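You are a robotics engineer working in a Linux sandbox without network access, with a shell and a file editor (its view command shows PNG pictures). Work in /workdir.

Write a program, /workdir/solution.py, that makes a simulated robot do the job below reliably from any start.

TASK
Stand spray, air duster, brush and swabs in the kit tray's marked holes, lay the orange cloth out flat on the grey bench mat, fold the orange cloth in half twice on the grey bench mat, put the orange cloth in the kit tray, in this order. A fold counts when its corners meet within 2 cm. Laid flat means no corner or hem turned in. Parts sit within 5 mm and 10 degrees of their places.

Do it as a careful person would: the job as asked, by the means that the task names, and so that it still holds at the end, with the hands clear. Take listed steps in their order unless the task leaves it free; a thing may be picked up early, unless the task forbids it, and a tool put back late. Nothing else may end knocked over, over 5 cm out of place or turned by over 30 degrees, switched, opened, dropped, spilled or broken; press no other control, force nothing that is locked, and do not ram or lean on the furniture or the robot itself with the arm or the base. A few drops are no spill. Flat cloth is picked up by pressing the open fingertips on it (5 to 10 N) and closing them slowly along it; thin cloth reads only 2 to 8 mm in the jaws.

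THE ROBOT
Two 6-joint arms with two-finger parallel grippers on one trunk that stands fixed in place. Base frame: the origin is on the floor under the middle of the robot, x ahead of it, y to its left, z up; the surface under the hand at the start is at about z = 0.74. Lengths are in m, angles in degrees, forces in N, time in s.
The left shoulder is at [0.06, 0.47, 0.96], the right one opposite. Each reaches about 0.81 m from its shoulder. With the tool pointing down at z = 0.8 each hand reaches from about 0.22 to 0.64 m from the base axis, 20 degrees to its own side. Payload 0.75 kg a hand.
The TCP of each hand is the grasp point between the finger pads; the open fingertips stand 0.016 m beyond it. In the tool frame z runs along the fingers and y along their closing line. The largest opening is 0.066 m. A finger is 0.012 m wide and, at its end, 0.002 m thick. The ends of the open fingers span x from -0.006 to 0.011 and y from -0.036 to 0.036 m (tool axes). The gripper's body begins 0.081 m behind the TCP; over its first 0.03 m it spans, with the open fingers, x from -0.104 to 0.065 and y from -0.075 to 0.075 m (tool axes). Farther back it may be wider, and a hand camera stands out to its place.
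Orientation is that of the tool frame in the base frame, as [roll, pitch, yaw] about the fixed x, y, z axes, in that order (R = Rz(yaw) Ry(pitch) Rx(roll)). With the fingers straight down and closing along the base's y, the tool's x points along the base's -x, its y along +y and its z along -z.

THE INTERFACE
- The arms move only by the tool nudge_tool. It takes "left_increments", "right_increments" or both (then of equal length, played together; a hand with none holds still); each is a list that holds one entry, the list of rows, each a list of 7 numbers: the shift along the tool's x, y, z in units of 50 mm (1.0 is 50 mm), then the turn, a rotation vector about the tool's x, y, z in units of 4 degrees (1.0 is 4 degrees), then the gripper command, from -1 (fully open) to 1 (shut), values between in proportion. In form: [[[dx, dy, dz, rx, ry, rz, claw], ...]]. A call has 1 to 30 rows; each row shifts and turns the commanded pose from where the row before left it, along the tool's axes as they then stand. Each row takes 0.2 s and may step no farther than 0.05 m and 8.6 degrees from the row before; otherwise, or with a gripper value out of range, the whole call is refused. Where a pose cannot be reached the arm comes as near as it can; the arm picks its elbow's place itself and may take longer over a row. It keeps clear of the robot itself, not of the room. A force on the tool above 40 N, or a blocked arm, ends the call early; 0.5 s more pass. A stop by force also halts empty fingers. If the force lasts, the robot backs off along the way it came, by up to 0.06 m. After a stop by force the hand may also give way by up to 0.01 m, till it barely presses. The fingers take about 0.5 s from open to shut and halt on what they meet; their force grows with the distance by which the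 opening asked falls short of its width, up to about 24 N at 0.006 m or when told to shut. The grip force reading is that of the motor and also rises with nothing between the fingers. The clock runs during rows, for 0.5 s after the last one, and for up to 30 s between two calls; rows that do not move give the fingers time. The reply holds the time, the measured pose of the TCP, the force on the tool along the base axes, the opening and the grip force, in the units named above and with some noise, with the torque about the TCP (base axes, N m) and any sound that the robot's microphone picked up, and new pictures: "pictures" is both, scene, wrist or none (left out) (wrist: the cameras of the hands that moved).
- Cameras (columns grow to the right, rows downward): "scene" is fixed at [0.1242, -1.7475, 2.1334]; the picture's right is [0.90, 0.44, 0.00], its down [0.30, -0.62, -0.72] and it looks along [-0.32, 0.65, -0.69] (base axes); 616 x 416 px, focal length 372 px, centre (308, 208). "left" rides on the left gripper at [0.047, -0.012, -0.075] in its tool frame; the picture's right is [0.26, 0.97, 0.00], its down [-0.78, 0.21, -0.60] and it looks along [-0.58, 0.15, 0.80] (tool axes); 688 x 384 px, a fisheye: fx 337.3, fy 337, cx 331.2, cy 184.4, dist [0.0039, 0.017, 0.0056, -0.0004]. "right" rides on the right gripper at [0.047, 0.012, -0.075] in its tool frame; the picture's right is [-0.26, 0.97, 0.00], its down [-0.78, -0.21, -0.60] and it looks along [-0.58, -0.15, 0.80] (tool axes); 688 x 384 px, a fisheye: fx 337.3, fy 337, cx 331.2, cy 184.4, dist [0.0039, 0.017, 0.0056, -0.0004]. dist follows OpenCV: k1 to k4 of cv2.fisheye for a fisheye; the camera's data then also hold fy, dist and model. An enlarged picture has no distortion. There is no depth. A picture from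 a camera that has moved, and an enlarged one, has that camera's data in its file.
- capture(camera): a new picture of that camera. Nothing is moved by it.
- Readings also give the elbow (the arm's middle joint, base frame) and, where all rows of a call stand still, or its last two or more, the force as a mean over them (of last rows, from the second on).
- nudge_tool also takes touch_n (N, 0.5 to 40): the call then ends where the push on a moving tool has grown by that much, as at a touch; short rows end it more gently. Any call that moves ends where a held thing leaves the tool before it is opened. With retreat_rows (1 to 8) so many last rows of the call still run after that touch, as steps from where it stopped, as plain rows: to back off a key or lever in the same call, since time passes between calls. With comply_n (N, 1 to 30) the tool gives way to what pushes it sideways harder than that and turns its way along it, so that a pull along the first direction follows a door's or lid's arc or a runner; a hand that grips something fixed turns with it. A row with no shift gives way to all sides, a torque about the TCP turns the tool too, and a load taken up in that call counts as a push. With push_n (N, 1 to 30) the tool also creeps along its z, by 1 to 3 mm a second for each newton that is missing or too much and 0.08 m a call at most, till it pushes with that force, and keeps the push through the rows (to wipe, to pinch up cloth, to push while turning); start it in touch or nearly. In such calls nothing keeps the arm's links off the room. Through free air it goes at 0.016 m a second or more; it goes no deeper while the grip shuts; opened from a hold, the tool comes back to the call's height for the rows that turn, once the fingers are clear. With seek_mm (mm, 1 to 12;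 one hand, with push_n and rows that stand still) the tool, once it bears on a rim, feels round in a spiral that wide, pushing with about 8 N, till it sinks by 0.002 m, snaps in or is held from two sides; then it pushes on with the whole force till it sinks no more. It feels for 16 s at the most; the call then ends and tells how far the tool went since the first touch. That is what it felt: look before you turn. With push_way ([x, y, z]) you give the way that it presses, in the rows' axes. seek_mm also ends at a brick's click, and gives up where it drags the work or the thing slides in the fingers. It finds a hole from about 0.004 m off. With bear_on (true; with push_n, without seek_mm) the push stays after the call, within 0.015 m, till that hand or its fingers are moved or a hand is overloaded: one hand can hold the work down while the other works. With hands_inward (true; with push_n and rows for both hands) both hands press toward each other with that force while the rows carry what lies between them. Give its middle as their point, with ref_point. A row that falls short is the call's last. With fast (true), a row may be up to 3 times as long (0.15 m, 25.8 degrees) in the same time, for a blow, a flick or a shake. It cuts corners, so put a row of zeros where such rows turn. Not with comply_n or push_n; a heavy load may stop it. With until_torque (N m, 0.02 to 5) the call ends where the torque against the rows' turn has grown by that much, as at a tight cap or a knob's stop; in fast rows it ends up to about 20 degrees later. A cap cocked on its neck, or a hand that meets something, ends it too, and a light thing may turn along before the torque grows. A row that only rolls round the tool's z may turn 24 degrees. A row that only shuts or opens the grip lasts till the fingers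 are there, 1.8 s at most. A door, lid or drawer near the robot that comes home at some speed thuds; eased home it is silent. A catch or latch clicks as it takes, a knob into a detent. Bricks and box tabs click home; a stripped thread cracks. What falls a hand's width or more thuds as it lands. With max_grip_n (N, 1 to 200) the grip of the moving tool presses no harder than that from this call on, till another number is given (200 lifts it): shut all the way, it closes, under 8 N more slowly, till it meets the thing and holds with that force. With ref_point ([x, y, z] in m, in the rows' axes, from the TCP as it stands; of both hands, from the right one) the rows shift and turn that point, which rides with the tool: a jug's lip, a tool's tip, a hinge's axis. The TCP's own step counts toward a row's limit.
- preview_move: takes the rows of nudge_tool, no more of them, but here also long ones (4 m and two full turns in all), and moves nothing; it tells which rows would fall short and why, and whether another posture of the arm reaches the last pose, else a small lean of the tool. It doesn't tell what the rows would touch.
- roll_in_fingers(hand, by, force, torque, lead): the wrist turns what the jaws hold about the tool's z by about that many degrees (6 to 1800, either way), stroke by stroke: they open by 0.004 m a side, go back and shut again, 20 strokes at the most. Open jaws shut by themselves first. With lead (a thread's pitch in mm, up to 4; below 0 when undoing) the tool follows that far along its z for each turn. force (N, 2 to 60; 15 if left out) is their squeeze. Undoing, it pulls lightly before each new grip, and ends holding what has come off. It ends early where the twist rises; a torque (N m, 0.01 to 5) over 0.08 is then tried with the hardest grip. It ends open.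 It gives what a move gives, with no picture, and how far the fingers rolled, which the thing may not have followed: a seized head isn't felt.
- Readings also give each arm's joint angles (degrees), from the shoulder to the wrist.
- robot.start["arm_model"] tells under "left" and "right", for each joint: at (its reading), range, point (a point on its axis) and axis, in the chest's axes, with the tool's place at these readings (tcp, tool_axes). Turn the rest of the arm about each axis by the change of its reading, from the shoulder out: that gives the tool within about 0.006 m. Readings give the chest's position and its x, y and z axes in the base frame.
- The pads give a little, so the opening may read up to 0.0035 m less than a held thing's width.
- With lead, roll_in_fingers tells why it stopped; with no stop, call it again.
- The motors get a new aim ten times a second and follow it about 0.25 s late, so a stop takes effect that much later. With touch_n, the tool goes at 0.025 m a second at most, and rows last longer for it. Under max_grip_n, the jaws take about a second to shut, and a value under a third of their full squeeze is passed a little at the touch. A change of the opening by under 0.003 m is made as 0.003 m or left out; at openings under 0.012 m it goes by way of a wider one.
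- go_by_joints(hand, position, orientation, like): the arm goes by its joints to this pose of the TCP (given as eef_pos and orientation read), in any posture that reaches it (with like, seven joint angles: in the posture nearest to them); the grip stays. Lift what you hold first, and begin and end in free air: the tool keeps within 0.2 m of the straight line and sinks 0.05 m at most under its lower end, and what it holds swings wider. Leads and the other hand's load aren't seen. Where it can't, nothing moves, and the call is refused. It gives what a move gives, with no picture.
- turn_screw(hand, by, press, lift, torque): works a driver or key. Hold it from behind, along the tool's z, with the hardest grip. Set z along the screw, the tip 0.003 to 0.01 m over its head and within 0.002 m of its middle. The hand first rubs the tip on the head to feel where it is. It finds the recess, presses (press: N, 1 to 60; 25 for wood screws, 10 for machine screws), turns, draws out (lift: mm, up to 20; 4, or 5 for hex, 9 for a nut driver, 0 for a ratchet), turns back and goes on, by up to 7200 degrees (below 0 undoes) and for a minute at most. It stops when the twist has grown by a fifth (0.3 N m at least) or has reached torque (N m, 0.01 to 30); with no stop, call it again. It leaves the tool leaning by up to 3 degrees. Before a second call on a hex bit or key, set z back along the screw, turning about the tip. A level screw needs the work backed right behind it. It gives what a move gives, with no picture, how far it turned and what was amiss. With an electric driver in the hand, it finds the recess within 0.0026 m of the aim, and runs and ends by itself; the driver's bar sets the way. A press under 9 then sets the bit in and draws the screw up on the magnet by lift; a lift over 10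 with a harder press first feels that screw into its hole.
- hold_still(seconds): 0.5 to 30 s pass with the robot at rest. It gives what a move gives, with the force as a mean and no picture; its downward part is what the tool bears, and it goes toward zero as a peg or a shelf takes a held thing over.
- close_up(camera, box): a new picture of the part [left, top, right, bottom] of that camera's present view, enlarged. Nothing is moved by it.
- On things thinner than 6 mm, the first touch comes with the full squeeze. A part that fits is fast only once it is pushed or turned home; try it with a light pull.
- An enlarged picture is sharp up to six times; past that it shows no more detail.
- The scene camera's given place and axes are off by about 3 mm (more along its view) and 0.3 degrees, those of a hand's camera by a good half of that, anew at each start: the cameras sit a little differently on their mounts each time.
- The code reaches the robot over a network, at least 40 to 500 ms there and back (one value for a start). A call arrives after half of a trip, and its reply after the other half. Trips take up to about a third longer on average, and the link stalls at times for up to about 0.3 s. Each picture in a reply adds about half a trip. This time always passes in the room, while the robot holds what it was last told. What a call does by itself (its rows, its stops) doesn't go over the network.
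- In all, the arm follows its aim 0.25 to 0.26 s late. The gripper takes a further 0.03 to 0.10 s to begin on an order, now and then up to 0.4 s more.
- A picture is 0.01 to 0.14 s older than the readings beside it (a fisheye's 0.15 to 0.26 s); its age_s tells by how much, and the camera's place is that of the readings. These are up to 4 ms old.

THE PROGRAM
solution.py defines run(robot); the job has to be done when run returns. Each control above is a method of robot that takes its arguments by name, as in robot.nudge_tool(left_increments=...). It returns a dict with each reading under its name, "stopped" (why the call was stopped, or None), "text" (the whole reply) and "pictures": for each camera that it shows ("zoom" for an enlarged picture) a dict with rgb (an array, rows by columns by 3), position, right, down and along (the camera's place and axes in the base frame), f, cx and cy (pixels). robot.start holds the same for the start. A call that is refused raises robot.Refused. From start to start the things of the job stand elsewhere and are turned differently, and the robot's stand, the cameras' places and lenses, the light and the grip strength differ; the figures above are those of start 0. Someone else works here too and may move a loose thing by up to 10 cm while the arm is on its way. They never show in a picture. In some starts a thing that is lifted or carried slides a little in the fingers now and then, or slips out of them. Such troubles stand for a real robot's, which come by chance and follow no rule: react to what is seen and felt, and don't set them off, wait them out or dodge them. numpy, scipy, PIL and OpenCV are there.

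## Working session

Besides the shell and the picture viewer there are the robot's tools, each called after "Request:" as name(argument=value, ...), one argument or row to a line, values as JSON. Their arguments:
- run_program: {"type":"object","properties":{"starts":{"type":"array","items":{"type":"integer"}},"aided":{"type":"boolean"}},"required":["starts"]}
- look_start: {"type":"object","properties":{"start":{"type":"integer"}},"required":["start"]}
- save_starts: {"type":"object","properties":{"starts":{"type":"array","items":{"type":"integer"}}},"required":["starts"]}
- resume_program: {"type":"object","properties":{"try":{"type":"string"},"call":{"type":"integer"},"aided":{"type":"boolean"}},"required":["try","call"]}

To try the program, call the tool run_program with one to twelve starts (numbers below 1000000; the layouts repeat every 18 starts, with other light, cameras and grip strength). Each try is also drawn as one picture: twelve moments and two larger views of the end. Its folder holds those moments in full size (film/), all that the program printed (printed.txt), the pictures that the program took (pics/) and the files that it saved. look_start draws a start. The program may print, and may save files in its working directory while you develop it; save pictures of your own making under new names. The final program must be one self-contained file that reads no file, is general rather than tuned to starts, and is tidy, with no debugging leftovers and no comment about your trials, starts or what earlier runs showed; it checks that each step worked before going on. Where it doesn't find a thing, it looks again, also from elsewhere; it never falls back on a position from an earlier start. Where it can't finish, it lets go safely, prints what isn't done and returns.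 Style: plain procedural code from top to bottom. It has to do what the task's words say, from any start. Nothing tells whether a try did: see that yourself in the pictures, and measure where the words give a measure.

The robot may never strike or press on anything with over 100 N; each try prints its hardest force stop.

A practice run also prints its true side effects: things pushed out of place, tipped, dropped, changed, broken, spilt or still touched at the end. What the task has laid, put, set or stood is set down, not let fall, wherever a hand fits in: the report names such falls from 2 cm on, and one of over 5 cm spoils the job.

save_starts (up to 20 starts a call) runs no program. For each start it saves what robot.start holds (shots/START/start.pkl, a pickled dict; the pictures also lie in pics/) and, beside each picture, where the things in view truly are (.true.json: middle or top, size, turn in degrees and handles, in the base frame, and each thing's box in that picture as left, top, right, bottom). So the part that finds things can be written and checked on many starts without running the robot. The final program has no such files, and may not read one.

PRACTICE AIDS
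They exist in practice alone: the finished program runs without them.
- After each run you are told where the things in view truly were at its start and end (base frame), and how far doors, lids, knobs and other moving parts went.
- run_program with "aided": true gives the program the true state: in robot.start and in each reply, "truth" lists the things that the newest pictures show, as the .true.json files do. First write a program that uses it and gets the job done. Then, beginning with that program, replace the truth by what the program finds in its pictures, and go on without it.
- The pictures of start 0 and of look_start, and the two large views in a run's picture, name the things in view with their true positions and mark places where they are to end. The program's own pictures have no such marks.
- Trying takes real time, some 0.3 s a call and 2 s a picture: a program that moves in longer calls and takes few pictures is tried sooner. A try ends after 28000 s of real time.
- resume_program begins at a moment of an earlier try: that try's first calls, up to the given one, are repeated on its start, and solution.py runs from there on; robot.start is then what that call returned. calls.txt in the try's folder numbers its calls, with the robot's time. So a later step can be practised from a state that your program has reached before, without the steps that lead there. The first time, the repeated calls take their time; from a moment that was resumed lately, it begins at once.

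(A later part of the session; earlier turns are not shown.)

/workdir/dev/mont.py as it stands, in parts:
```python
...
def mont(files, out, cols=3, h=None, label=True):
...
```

View /workdir/dev/m.png

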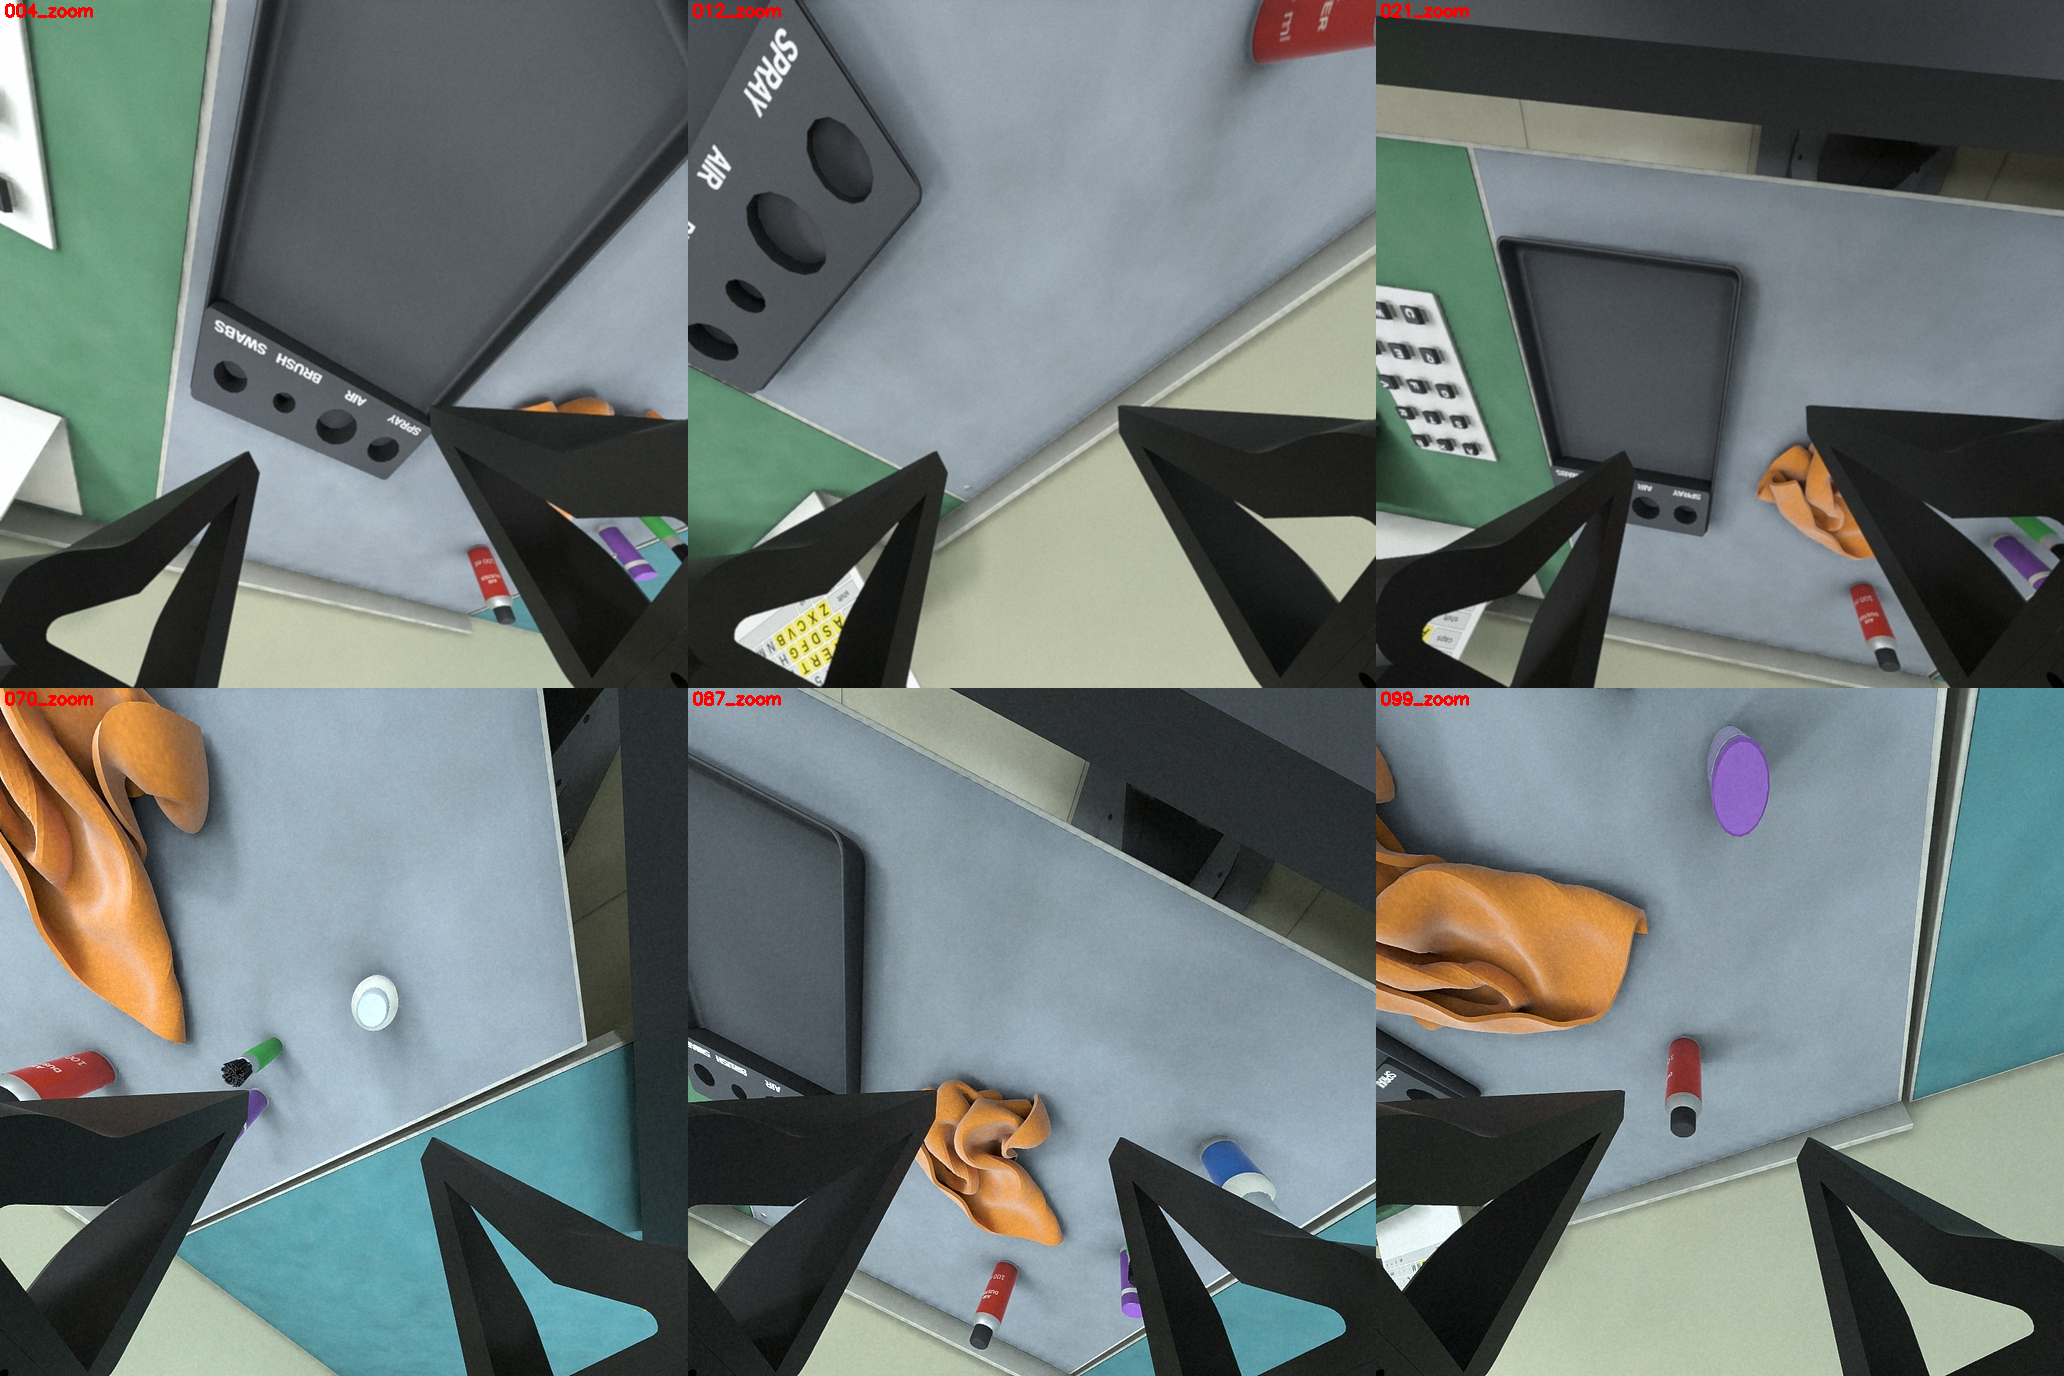

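```bash
cd /workdir; cat > dev/geo.py <<'E'
import numpy as np, cv2, pickle, json
from scipy.spatial.transform import Rotation as Rot
class Cam:
    def __init__(s, d):
        s.p=np.array(d['position'],float); R=np.array([d['right'],d['down'],d['along']],float).T
        u,_,vt=np.linalg.svd(R); s.R=u@vt
        s.f,s.cx,s.cy=d['f'],d['cx'],d['cy']; s.rgb=d.get('rgb')
    def proj(s,P):
        q=(np.asarray(P,float)-s.p)@s.R
        z=np.maximum(q[...,2],1e-4)
        return np.stack([s.f*q[...,0]/z+s.cx-0.5, s.f*q[...,1]/z+s.cy-0.5],-1)
    def depth(s,P): return ((np.asarray(P,float)-s.p)@s.R)[...,2]
    def ray(s,uv):
        uv=np.asarray(uv,float)
        d=np.stack([(uv[...,0]+0.5-s.cx)/s.f,(uv[...,1]+0.5-s.cy)/s.f,np.ones(uv.shape[:-1])],-1)
        return d@s.R.T
    def on(s,uv,z):
        d=s.ray(uv); return s.p+d*((z-s.p[2])/d[...,2])[...,None]
def line(a,b,n=60): return np.linspace(np.array(a,float),np.array(b,float),n)
def rect(c,sx,sy,z,n=60):
    k=[(-1,-1),(1,-1),(1,1),(-1,1),(-1,-1)]
    return np.vstack([line([c[0]+a[0]*sx/2,c[1]+a[1]*sy/2,z],[c[0]+b[0]*sx/2,c[1]+b[1]*sy/2,z],n) for a,b in zip(k,k[1:])])
def dots(im,cam,P,col=(0,0,255),r=1):
    uv=cam.proj(P); ok=cam.depth(P)>0.02
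    for u in uv[ok]:
        if abs(u).max()<5000: cv2.circle(im,(int(round(u[0]*16)),int(round(u[1]*16))),r*16,col,-1,cv2.LINE_AA,4)
def ortho(cam,x0,x1,y0,y1,z,res):
    xs=np.arange(x1,x0,-res); ys=np.arange(y1,y0,-res)
    P=np.stack(np.broadcast_arrays(xs[:,None],ys[None,:],z),-1)
    uv=cam.proj(P).astype(np.float32)
    return cv2.remap(cam.rgb,uv[...,0],uv[...,1],cv2.INTER_CUBIC)
def truth(s):
    t=json.load(open(f'/workdir/shots/{s%18}/pics/000_scene.true.json'))['things']
    return {('basin' if th['name']=='kit tray' and 'top' in th else th['name']):th for th in t}
def load(png):
    d=json.load(open(png[:-4]+'.json')); d['rgb']=cv2.imread(png)[...,::-1].copy(); return d
E
python3 - <<'E'
import sys; sys.path.insert(0,'/workdir/dev')
from geo import *; from mont import mont
D=pickle.load(open('/workdir/runs/004_start6/cal.pkl','rb'))[1:]
T=truth(6); ims=[]
for k in (0,7,12,27,34,39):
    c=Cam(D[k][2]); im=c.rgb[...,::-1].copy()
    dots(im,c,rect(T['grey bench mat']['top'],0.676,0.74,0.74,150))
    dots(im,c,rect(T['kit tray']['centre'],0.31,0.222,0.774),(0,255,255))
    ims.append(im)
mont(ims,'/workdir/dev/m.png',3,500)
c=Cam(load('/workdir/runs/003_start0/pics/002_zoom.png'))
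a=ortho(c,0.42,0.53,-0.42,-0.16,0.774,0.0002)
cv2.imwrite('/workdir/dev/m2.png',a[...,::-1])
E
```

```text
(no output)
```

View /workdir/dev/m.png

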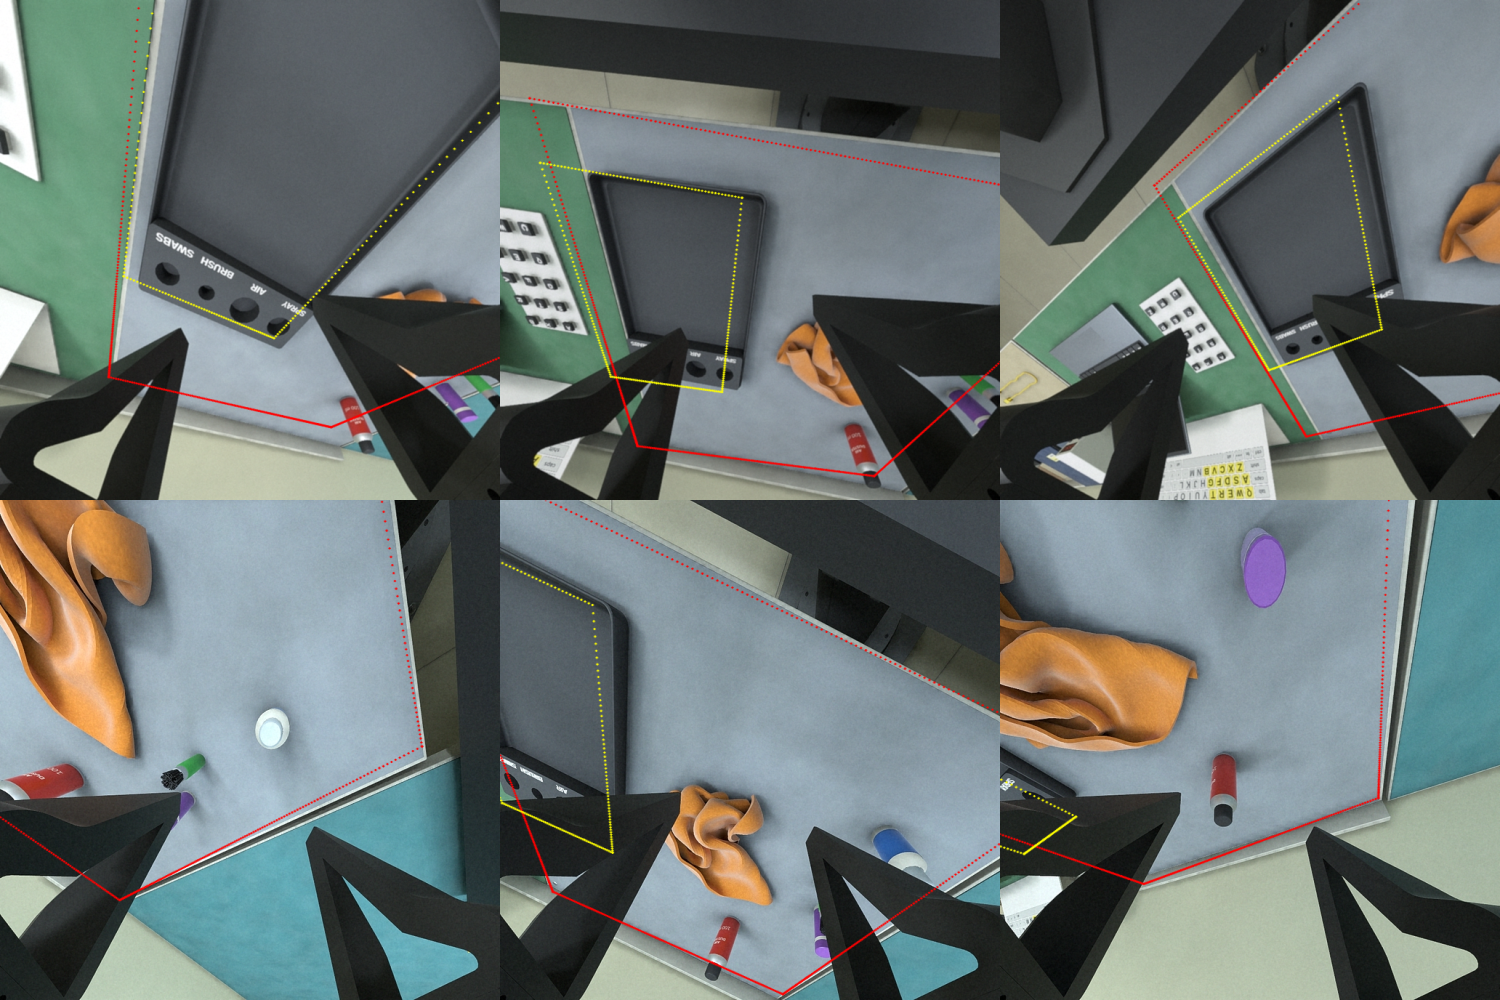

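View /workdir/dev/m2.png

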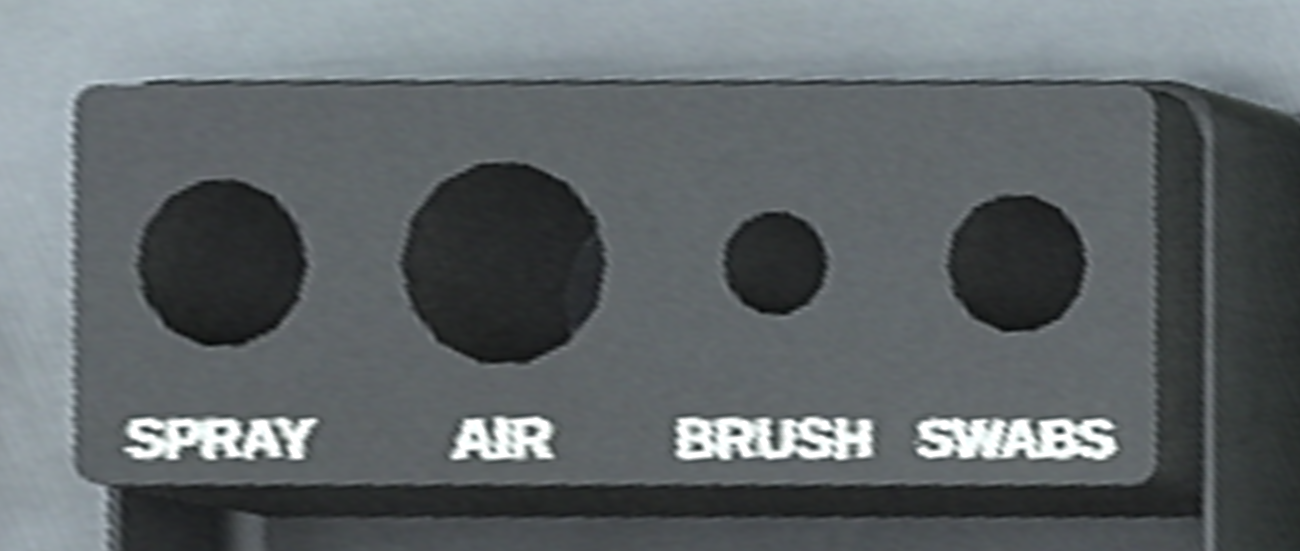

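```bash
cd /workdir; python3 - <<'E'
import sys; sys.path.insert(0,'/workdir/dev')
from geo import *; from mont import mont
D=pickle.load(open('/workdir/runs/004_start6/cal.pkl','rb'))[1:]
def crop(k,x,y,w=110):
    return cv2.resize(D[k][2]['rgb'][y:y+w,x:x+w,::-1],(440,440),interpolation=cv2.INTER_CUBIC)
ims=[crop(0,150,250),crop(7,70,110),crop(7,300,230),crop(27,520,310),crop(39,480,350),crop(34,90,100),crop(3,220,440),crop(12,440,60)]
mont(ims,'/workdir/dev/m.png',4)
E
```

```text
(no output)
```

View /workdir/dev/m.png

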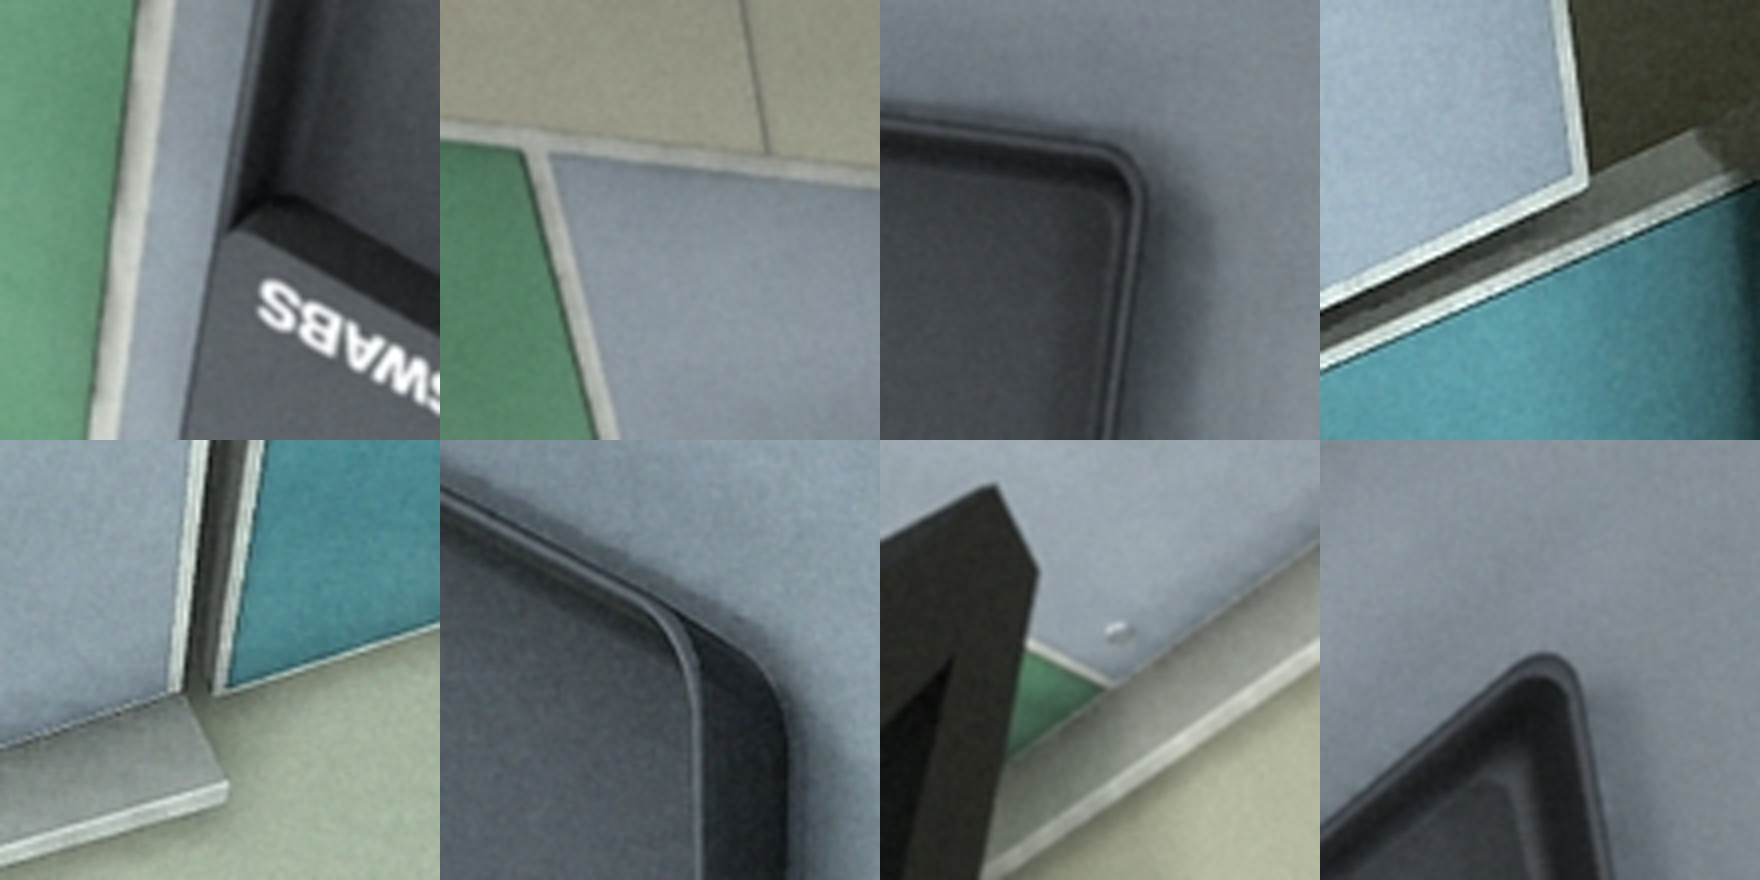

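```bash
cd /workdir; cat > dev/edges.py <<'E'
from geo import *
from scipy.optimize import least_squares
from scipy.ndimage import gaussian_filter1d
def feats(cam):
    im=cv2.GaussianBlur(cam.rgb.astype(np.float32),(0,0),0.7)
    L=np.log(im+12)
    cam.chroma=L[...,2]-L[...,0]; cam.lum=L.mean(2); cam.grey=im.mean(2)
def samp(a,uv):
    return cv2.remap(a,uv[...,0].astype(np.float32),uv[...,1].astype(np.float32),cv2.INTER_LINEAR,borderMode=cv2.BORDER_REPLICATE)
def find_line(cam,A,B,out,kind,W):
    P=line(A,B,3000); ok=cam.depth(P)>0.03; uv=cam.proj(P); h,w=cam.grey.shape
    ok&=(uv[:,0]>2)&(uv[:,0]<w-3)&(uv[:,1]>2)&(uv[:,1]<h-3)
    if ok.sum()<2: return None
    i=np.flatnonzero(ok); a,b=uv[i[0]],uv[i[-1]]; Ln=np.linalg.norm(b-a)
    if Ln<40: return None
    t=(b-a)/Ln; n=np.array([-t[1],t[0]]); m=P[i[len(i)//2]]
    if (cam.proj(m+np.array(out)*0.003)-cam.proj(m))@n<0: n=-n
    ts=np.arange(0,Ln,1.5); ss=np.arange(-W-6,W+6.1,0.5)
    G=a+ts[:,None,None]*t+ss[None,:,None]*n
    inside=(G[...,0]>1)&(G[...,0]<w-2)&(G[...,1]>1)&(G[...,1]<h-2)
    g=samp(cam.grey,G); bright=np.percentile(cam.grey,75)
    if kind=='mat':
        f=gaussian_filter1d(samp(cam.chroma,G),2,axis=0)
        r=-gaussian_filter1d(f,1.5,axis=1,order=1)*2/0.04
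        ci=np.roll(f,7,1); ref=np.median(cam.chroma[(cam.grey>0.8*bright)&(abs(cam.lum-np.log(cam.rgb[...,1]+12.))<0.04)])
        r*=(np.roll(g,7,1)>0.45*bright)&(np.roll(g,-2,1)>0.45*bright)&(abs(ci-ref)<0.13)
    else:
        f=gaussian_filter1d(samp(cam.lum,G),2,axis=0)
        r=gaussian_filter1d(f,1.5,axis=1,order=1)*2/0.12
        r*=(np.roll(g,-8,1)>0.55*bright)&(np.roll(g,3,1)>0.23*bright)
    r*=inside; r[:,:8]=0; r[:,-8:]=0
    rc=np.clip(r,0,1.5); best=(0,0,0); x=ts/Ln-0.5; idx=np.arange(len(ss))
    for sl in np.arange(-min(W,0.12*Ln)*2,min(W,0.12*Ln)*2+0.1,1.0):
        sh=np.round(sl*x*2).astype(int)
        sc=np.take_along_axis(rc,np.clip(idx[None]+sh[:,None],0,len(ss)-1),1).sum(0)
        if sc.max()>best[0]: best=(sc.max(),sc.argmax(),sl)
    if best[0]<20: return None
    c=np.clip(np.round(best[1]+best[2]*x*2).astype(int),5,len(ss)-6)
    win=np.take_along_axis(r,c[:,None]+np.arange(-4,5),1); k=win.argmax(1); j=np.arange(len(k))
    good=(k>0)&(k<8)&(win[j,k]>0.45); k=np.clip(k,1,7)
    d=0.5*(win[j,k-1]-win[j,k+1])/(win[j,k-1]-2*win[j,k]+win[j,k+1]-1e-9)
    s=ss[0]+(c+k-4+d)*0.5
    pts=(a+ts[:,None]*t+s[:,None]*n)[good]
    return pts[::3] if len(pts)>24 else None
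def line_res(cam,A,B,pts):
    n=np.cross((np.array(A)-cam.p)@cam.R,(np.array(B)-cam.p)@cam.R); n/=np.hypot(n[0],n[1])
    return (pts[:,0]+0.5-cam.cx)*n[0]+(pts[:,1]+0.5-cam.cy)*n[1]+cam.f*n[2]
def model(T,cam,g=None):
    g=g or {}
    mx,my,_=T['grey bench mat']['top']; tx,ty,_=T['kit tray']['centre']
    x0,x1,y0,y1=mx-.338+g.get('near',0),mx+.338+g.get('far',0),my-.37+g.get('r',0),my+.37+g.get('l',0)
    E={'near':([x0,y0,.74],[x0,y1,.74],[-1,0,0],'mat'),'far':([x1,y0,.74],[x1,y1,.74],[1,0,0],'mat'),
       'right':([x0,y0,.74],[x1,y0,.74],[0,-1,0],'mat'),'left':([x0,y1,.74],[x1,y1,.74],[0,1,0],'mat')}
    hw=.111+g.get('hw',0); hl=.155+g.get('hl',0); zw=.766+g.get('zw',0); bx=.153+g.get('bx',0); tx+=g.get('tx',0); ty+=g.get('ty',0)
    if cam.p[0]>tx-hl+.01: E['tnear']=([tx-hl,ty-.095,zw],[tx-hl,ty+.095,zw],[-1,0,0],'tray')
    if cam.p[1]<ty+hw-.01: E['tleft']=([tx-.14,ty+hw,zw],[tx+.04,ty+hw,zw],[0,1,0],'tray')
    if cam.p[1]>ty-hw+.01 and cam.p[1]<ty+.1: E['tright']=([tx-.14,ty-hw,zw],[tx+.04,ty-hw,zw],[0,-1,0],'tray')
    if cam.p[0]<tx+.12: E['tfar']=([tx+bx,ty-.095,.774],[tx+bx,ty+.095,.774],[1,0,0],'tray')
    return E
def fit(d,T,e0=np.zeros(3),g=None):
    cam=Cam(d); feats(cam); p0,R0=cam.p.copy(),cam.R.copy()
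    def setx(x): cam.p=p0+x[:3]; cam.R=Rot.from_rotvec(x[3:]).as_matrix()@R0
    x=np.r_[0,0,0,e0]
    for W,sp,fs in ((45,0.004,4),(20,0.006,2),(6,0.02,1)):
        setx(x); E=model(T,cam,g); obs={}
        for k,e in E.items():
            pts=find_line(cam,*e,W)
            if pts is not None: obs[k]=pts
        if not obs: return cam,x,{},None,9
        def res(x):
            setx(x)
            return np.concatenate([line_res(cam,*E[k][:2],p) for k,p in obs.items()]+[x[:3]/sp*1.0,(x[3:]-e0)/0.1])
        s=least_squares(res,x,loss='soft_l1' if W>30 else 'cauchy',f_scale=fs,x_scale=0.01); x=s.x
    r=res(x); C=np.linalg.inv(s.jac.T@s.jac)
    return cam,x,obs,C,np.median(abs(r))
E
cat > dev/an1.py <<'E'
import sys; sys.path.insert(0,'/workdir/dev')
from edges import *; from mont import mont
np.set_printoptions(suppress=True,linewidth=200)
s=int(sys.argv[1])
D=pickle.load(open(f'/workdir/runs/004_start{s}/cal.pkl','rb'))[1:]
T=truth(s); ims=[]; out=[]
for k,d in enumerate(D):
    cam,x,obs,C,m=fit(d[2],T)
    out.append((x,obs,C,m))
    if C is None: continue
    Rt=Rot.from_euler('xyz',d[1][d[0]+'_orientation'],degrees=True).as_matrix()
    tcp=np.array(d[1][d[0]+'_eef_pos']); p0=np.array(d[2]['position'])
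    dt=cam.p+Rot.from_rotvec(x[3:]).apply(tcp-p0)-tcp
    sd=np.sqrt(np.diag(C))
    if sd[:3].max()<0.003: print(k,d[0][0],'dTCP',np.round(dt*1000,1),'rot',np.round(np.degrees(x[3:]),1),'tool',np.round(np.degrees(x[3:])@Rt,1),'sd',np.round(sd[:3].max()*1000,1),'res %.2f'%m,len(obs),np.round(np.delete(d[1][d[0]+'_joint angles'],2)))
    if k in (0,7,12,27,34,39):
        im=cam.rgb[...,::-1].copy()
        for e in model(T,cam).values(): dots(im,cam,line(e[0],e[1]))
        for p in obs.values():
            for u in p: cv2.circle(im,tuple(np.round(u).astype(int)),1,(0,255,255),-1)
        ims.append(im)
mont(ims,'/workdir/dev/m.png',3,500)
pickle.dump(out,open(f'/workdir/dev/fit{s}.pkl','wb'))
E
time python3 dev/an1.py 6
```

```text
0 r dTCP [  7.1 -28.3 -10.6] rot [ 3.1  3.4 -0.4] tool [-4.4  0.3  1.5] sd 1.2 res 0.14 5 [ 22.   6. 107.   4.  53. -25.]
3 r dTCP [  0.6  -6.6 -10.7] rot [-2.9  2.3 -1.9] tool [4.  0.8 0.7] sd 2.2 res 0.08 3 [28. 29. 63. -4. 60. 48.]
5 r dTCP [ 4.7 -2.9 -7.8] rot [-4.   2.9 -0.4] tool [2.2 4.4 0.6] sd 0.4 res 0.36 8 [ 34. -14. 115.  12.  58.  -1.]
6 r dTCP [10.6 -6.4 -6.4] rot [-4.2  1.6 -1.5] tool [2.2 4.2 0.6] sd 0.5 res 0.26 6 [48. -2. 98. -1. 62.  2.]
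7 r dTCP [ -0.1  61.  -15. ] rot [-4.7 -1.2 -1.5] tool [4.7 0.7 1.7] sd 1.1 res 0.19 4 [52. 12. 89. -1. 82. 29.]
8 r dTCP [ 6.  -9.5  1.7] rot [-3.4  1.9 -2.7] tool [4.1 1.3 2.2] sd 1.4 res 0.20 7 [32. 19. 69. -8. 90. 45.]
9 r dTCP [10.4 -9.6 -1.3] rot [-4.2  0.9 -2.4] tool [3.5 3.1 1.5] sd 0.5 res 0.16 5 [ 39.  20.  83. -14.  78.  15.]
10 r dTCP [ 7.3 -8.3 -7.3] rot [-4.7  1.7  0.1] tool [2.8 4.  0.7] sd 1.5 res 0.09 4 [51. 22. 82. 17. 62.  9.]
12 r dTCP [ 8.6 -8.2  1.9] rot [-4.3  2.5 -1.8] tool [4.7 1.6 1.9] sd 1.1 res 0.37 7 [28. -4. 99. -1. 90. 42.]
14 r dTCP [ 6.1 -7.2  3.5] rot [-4.1  1.7 -1.4] tool [4.4 1.3 0.6] sd 0.6 res 0.32 5 [ 41.  13. 101. -10.  59.  51.]
15 r dTCP [ 7.7 -7.2 -2.2] rot [-4.2  2.8 -1. ] tool [2.5 4.3 1.2] sd 0.5 res 0.24 8 [ 30. -14. 116.   5.  75.   1.]
18 r dTCP [10.7 -8.8 -6.9] rot [-4.6  0.2 -1.3] tool [4.7 0.3 0.8] sd 1.2 res 0.12 5 [66. 34. 62.  2. 64. 60.]
22 r dTCP [ 47.8  44.5 -34.5] rot [-4.6 -2.9 -4.9] tool [6.2 1.7 3.6] sd 2.6 res 0.16 4 [ 66.  30.  64. -19.  86.  31.]
24 r dTCP [ 8.7 -4.4 -3.9] rot [-3.2  2.3 -2. ] tool [2.6 3.6 0.2] sd 0.6 res 0.12 5 [ 27.   6. 104. -19.  45.  16.]
25 r dTCP [ 2.2 69.5 -9.7] rot [-4.3 -0.2 -2. ] tool [ 4.6 -0.3  1.3] sd 1.5 res 0.12 4 [51. 17. 78. -5. 78. 51.]
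28 l dTCP [ 3.4 -0.4 -0.4] rot [-1.7  0.7  2. ] tool [ 1.3  0.3 -2.4] sd 1.0 res 0.08 5 [53. 11. 93.  3. 57. 63.]
29 l dTCP [ 1.2  0.4 -4.2] rot [-1.4  0.2  1.6] tool [ 1.   0.7 -1.8] sd 1.3 res 0.05 3 [ 62.  30.  62. -13.  93.  75.]
33 l dTCP [ 1.9 -2.5 -2.9] rot [-0.8 -0.1  1.9] tool [ 1.2 -0.4 -1.6] sd 2.6 res 0.06 3 [25. 19. 74. 17. 93. 32.]
34 l dTCP [ 0.4  0.2 -4.2] rot [-1.2  0.3  2. ] tool [ 1.1 -0.1 -2.1] sd 1.1 res 0.16 4 [57. 21. 86.  6. 61. 60.]
38 l dTCP [ 3.  -0.1 -0.9] rot [-1.4  0.7  1.9] tool [ 1.  1. -2.] sd 1.0 res 0.07 5 [45.  9. 86. 14. 73. 86.]
40 l dTCP [ 2.6  0.8 -0.2] rot [-1.8  0.9  1.7] tool [ 0.9  1.  -2.3] sd 1.1 res 0.11 5 [ 67.  25.  77. -14.  63.  94.]
41 l dTCP [ -10.7 -116.1   -2.9] rot [ 9.8 -2.3 -0.7] tool [-10.   -1.3   0.8] sd 2.0 res 0.07 4 [58. 28. 61. -0. 91. 52.]
42 l dTCP [ 2.1 -2.2 -2. ] rot [-1.   0.1  2.1] tool [ 1.2 -0.2 -1.9] sd 1.7 res 0.06 3 [33. 18. 86. 15. 72. 41.]
46 l dTCP [ 0.9 -1.7 -1.6] rot [-1.2 -0.3  1.7] tool [ 1.1 -0.6 -1.7] sd 2.5 res 0.05 4 [14. 27. 52. 15. 90. 24.]
48 l dTCP [ 1.1 -1.4 -4.5] rot [-1.3 -0.2  1.6] tool [ 1.2  0.1 -1.7] sd 1.2 res 0.06 3 [ 53.  22.  71. -10.  96.  48.]
49 l dTCP [ 0.1  0.5 -5.3] rot [-1.1 -0.3  1.6] tool [ 1.3  0.2 -1.4] sd 2.6 res 0.05 3 [ 54.  45.  47.  -4. 110.  53.]
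real	0m13.305s
user	0m13.204s
sys	0m0.252s
```

View /workdir/dev/m.png

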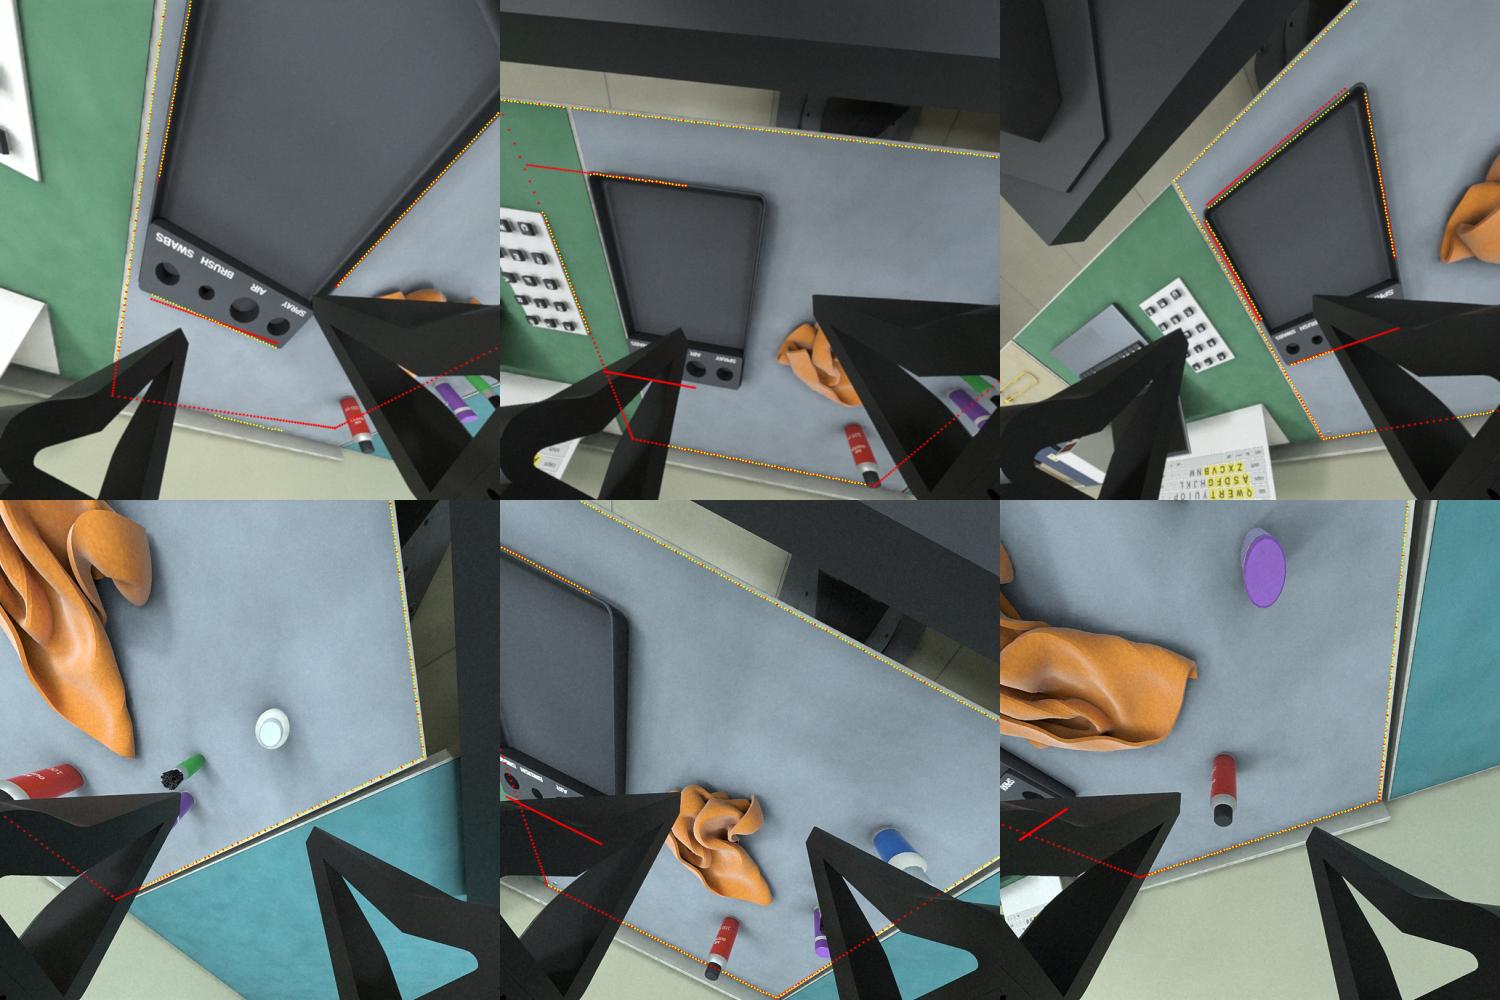

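```bash
cd /workdir; cat > dev/an2.py <<'E'
import sys; sys.path.insert(0,'/workdir/dev')
from edges import *; from mont import mont
np.set_printoptions(suppress=True,linewidth=200)
J=[0,1,3,4,5,6]
def axes(am,q):
    R=np.eye(3); t=np.zeros(3); out=[]
    for j in J:
        a=np.array(am['axis'][j]); a=a/np.linalg.norm(a); p=np.array(am['point'][j])+[0,0,0.96]
        out.append((R@a,R@p+t))
        Rj=Rot.from_rotvec(a*np.radians(q[j]-am['at'][j])).as_matrix()
        t=R@(p-Rj@p)+t; R=R@Rj
    return out
def grav(ax,tcp):
    P=[ax[1][1],ax[2][1],ax[4][1],tcp]
    cs=[((P[0]+P[1])/2,1.2,2),((P[1]+P[2])/2,1.0,4),((P[2]+P[3])/2,1.0,6)]
    return np.array([sum(np.cross(c-p,[0,0,-9.81*m])@a for c,m,n in cs if j<n) for j,(a,p) in enumerate(ax)])
def delta(ax,dq):
    R=np.eye(3); t=np.zeros(3)
    for (a,p),d in zip(ax,dq):
        Rj=cv2.Rodrigues(a*d)[0]; t=R@(p-Rj@p)+t; R=R@Rj
    return R,t
class V: pass
def views(run,s):
    am=pickle.load(open(f'/workdir/shots/{s}/start.pkl','rb'))['arm_model']
    D=pickle.load(open(f'/workdir/runs/{run}/cal.pkl','rb'))[1:]; out=[]; prev={}
    for d in D:
        v=V(); v.h=d[0]; v.cam=Cam(d[2]); feats(v.cam); v.p0,v.R0=v.cam.p.copy(),v.cam.R.copy()
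        v.q=np.array(d[1][v.h+'_joint angles']); v.ax=axes(am[v.h],v.q); v.tcp=np.array(d[1][v.h+'_eef_pos']); v.g=grav(v.ax,v.tcp)
        v.dir=np.sign((v.q-prev.get(v.h,v.q))[J]); prev[v.h]=v.q; out.append(v)
    return out
def place(v,x):
    R,t=delta(v.ax,x[:6]+x[12:18]*v.g+x[18:24]*v.dir)
    v.cam.p=R@(v.p0+v.R0@x[6:9])+t; v.cam.R=R@v.R0@cv2.Rodrigues(x[9:12].copy())[0]
    return R,t
GK=['near','far','r','l','hw','hl','zw','bx','tx','ty']
if __name__=='__main__':
  for s in (6,0,15):
    Vs=views(f'004_start{s}',s); T=truth(s)
    x=np.zeros(24*2+len(GK))
    def part(x,v): return x[:24] if v.h=='left' else x[24:48]
    for W,fs,lvl in ((45,5,0),(25,2,0),(8,1,1),(4,0.5,2),(3,0.5,3)):
        sig=np.r_[np.tile(np.r_[[0.05]*6,[0.002]*3,[0.003]*3,[0.003 if lvl>1 else 1e-6]*6,[0.003 if lvl>2 else 1e-6]*6],2),[1e-6,.004,1e-6,.004]+[0.004]*6 if lvl else [1e-6]*10]
        for v in Vs:
            place(v,part(x,v)); v.obs={}
            for k,e in model(T,v.cam,dict(zip(GK,x[48:]))).items():
                p=find_line(v.cam,*e,W)
                if p is not None: v.obs[k]=p[np.linspace(0,len(p)-1,max(3,len(p)//8)).astype(int)]
            v.cp=v.cam.p.copy()
        def res(y):
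            x=y*sig; r=[]; g=dict(zip(GK,x[48:]))
            for v in Vs:
                v.cam.p=v.cp; E=model(T,v.cam,g); place(v,part(x,v))
                r+=[line_res(v.cam,*E[k][:2],p) for k,p in v.obs.items() if k in E]
            return np.concatenate(r+[y*0.5])
        sol=least_squares(res,x/sig,loss='cauchy',f_scale=fs,max_nfev=15); x=sol.x*sig
        r=res(sol.x)[:-len(x)]
        print(s,'W',W,'lvl',lvl,'n',len(r),'med %.2f 90%% %.2f'%(np.median(abs(r)),np.percentile(abs(r),90)))
    for h,o in (('L',0),('R',24)):
        print(h,'dq',np.degrees(x[o:o+6]).round(2),'cam',(x[o+6:o+9]*1000).round(1),np.degrees(x[o+9:o+12]).round(2),'flex',np.degrees(x[o+12:o+18]).round(3),'back',np.degrees(x[o+18:o+24]).round(3))
    print(dict(zip(GK,(x[48:]*1000).round(1).tolist())))
    pickle.dump(x,open(f'/workdir/dev/x{s}.pkl','wb'))
E
time python3 dev/an2.py
```

```text
6 W 45 lvl 0 n 1348 med 0.67 90% 5.04
6 W 25 lvl 0 n 1404 med 0.63 90% 3.28Traceback (most recent call last):
  File "/workdir/dev/an2.py", line 55, in <module>
    sol=least_squares(res,x/sig,loss='cauchy',f_scale=fs,max_nfev=15); x=sol.x*sig
    return func(*args, **kwargs)
    result = trf(vector_fun.fun, vector_fun.jac, x0, f0, J0, lb, ub, ftol, xtol,
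                 gtol, max_nfev, x_scale, loss_function, tr_solver,
                 tr_options.copy(), verbose, callback=callback_wrapped)
    return trf_no_bounds(
        fun, jac, x0, f0, J0, ftol, xtol, gtol, max_nfev, x_scale,
        loss_function, tr_solver, tr_options, verbose, callback=callback)
    cost_new = loss_function(f_new, cost_only=True)
    loss(z, rho, cost_only=cost_only)
    ~~~~^^^^^^^^^^^^^^^^^^^^^^^^^^^^^
    rho[0] = np.log1p(z)
    ~~~^^^
ValueError: could not broadcast input array from shape (1443,) into shape (1458,)

real	0m26.751s
user	0m28.964s
sys	0m0.435s
```

```bash
cd /workdir; python3 - <<'E'
import re
s=open('dev/edges.py').read()
s=s.replace("    if cam.p[0]>tx-hl+.01:","    if cam is None or cam.p[0]>tx-hl+.01:").replace("    if cam.p[1]<ty+hw-.01:","    if cam is None or cam.p[1]<ty+hw-.01:").replace("    if cam.p[1]>ty-hw+.01 and","    if cam is None or cam.p[1]>ty-hw+.01 and").replace("    if cam.p[0]<tx+.12:","    if cam is None or cam.p[0]<tx+.12:")
open('dev/edges.py','w').write(s)
s=open('dev/an2.py').read()
s=s.replace("g=dict(zip(GK,x[48:]))\n","E=model(T,None,dict(zip(GK,x[48:])))\n").replace("v.cam.p=v.cp; E=model(T,v.cam,g); ","")
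open('dev/an2.py','w').write(s)
E
time python3 dev/an2.py
```

```text
6 W 45 lvl 0 n 1348 med 0.67 90% 5.04
6 W 25 lvl 0 n 1404 med 0.63 90% 3.28
6 W 8 lvl 1 n 1400 med 0.47 90% 2.61
6 W 4 lvl 2 n 1388 med 0.34 90% 2.20
6 W 3 lvl 3 n 1379 med 0.30 90% 2.08
L dq [-0.26 -0.62  0.49  0.92 -0.82  1.3 ] cam [-1.6 -1.   3.8] [-0.06  0.27  0.03] flex [ 0.     0.014 -0.053  0.269  0.146  0.001] back [ 0.005  0.012  0.013 -0.003 -0.003 -0.005]
R dq [ 0.36  2.35 -2.18 -2.69  4.    2.18] cam [0.2 2.3 5.4] [ 0.18 -0.07 -0.05] flex [ 0.    -0.092  0.047 -0.333 -0.058 -0.001] back [-0.134 -0.04  -0.116 -0.054 -0.067 -0.008]
{'near': 0.0, 'far': 5.1, 'r': -0.0, 'l': 0.8, 'hw': -0.5, 'hl': -1.2, 'zw': -4.4, 'bx': -1.3, 'tx': -0.1, 'ty': 2.5}
0 W 45 lvl 0 n 974 med 1.12 90% 5.09
0 W 25 lvl 0 n 1048 med 1.01 90% 3.83
0 W 8 lvl 1 n 1024 med 0.51 90% 3.20
0 W 4 lvl 2 n 1002 med 0.35 90% 2.28
0 W 3 lvl 3 n 998 med 0.31 90% 1.73
L dq [-0.69 -3.99  3.37  2.92 -5.32  1.59] cam [-3.5  2.1 -0. ] [0.46 0.34 0.07] flex [-0.     0.177  0.05   0.919  0.074 -0.001] back [ 0.066  0.096  0.022  0.147 -0.155  0.092]
R dq [-0.05  0.25 -0.12  0.21  1.69 -1.39] cam [-0.3  2.   1. ] [ 0.1  -0.03 -0.02] flex [ 0.    -0.017  0.061 -0.227 -0.327 -0.002] back [-0.015 -0.043 -0.001 -0.001  0.001  0.019]
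{'near': 0.0, 'far': -1.1, 'r': -0.0, 'l': 4.2, 'hw': -2.9, 'hl': -0.1, 'zw': 1.0, 'bx': -3.5, 'tx': -3.1, 'ty': 1.6}
15 W 45 lvl 0 n 1420 med 1.13 90% 4.55
15 W 25 lvl 0 n 1460 med 0.91 90% 4.21
15 W 8 lvl 1 n 1445 med 0.56 90% 1.96
15 W 4 lvl 2 n 1436 med 0.46 90% 2.01
15 W 3 lvl 3 n 1434 med 0.41 90% 1.79
L dq [ 0.99  0.34 -1.42 -2.97  0.16  3.21] cam [-2.3 -0.3  1.9] [-0.12  0.53  0.01] flex [-0.    -0.024  0.314 -0.613  0.096  0.   ] back [ 0.007 -0.034 -0.034 -0.016  0.078  0.025]
R dq [-0.44  0.58 -1.33  1.19  2.17 -1.23] cam [-0.3  1.8  1.6] [0.29 0.1  0.06] flex [ 0.    -0.018  0.078  0.082  0.016 -0.   ] back [-0.046  0.004 -0.003 -0.014  0.012 -0.048]
{'near': -0.0, 'far': 7.5, 'r': 0.0, 'l': 3.7, 'hw': -2.3, 'hl': -0.6, 'zw': -1.3, 'bx': -0.4, 'tx': 0.2, 'ty': 1.6}
real	2m21.612s
user	2m40.513s
sys	0m0.758s
```

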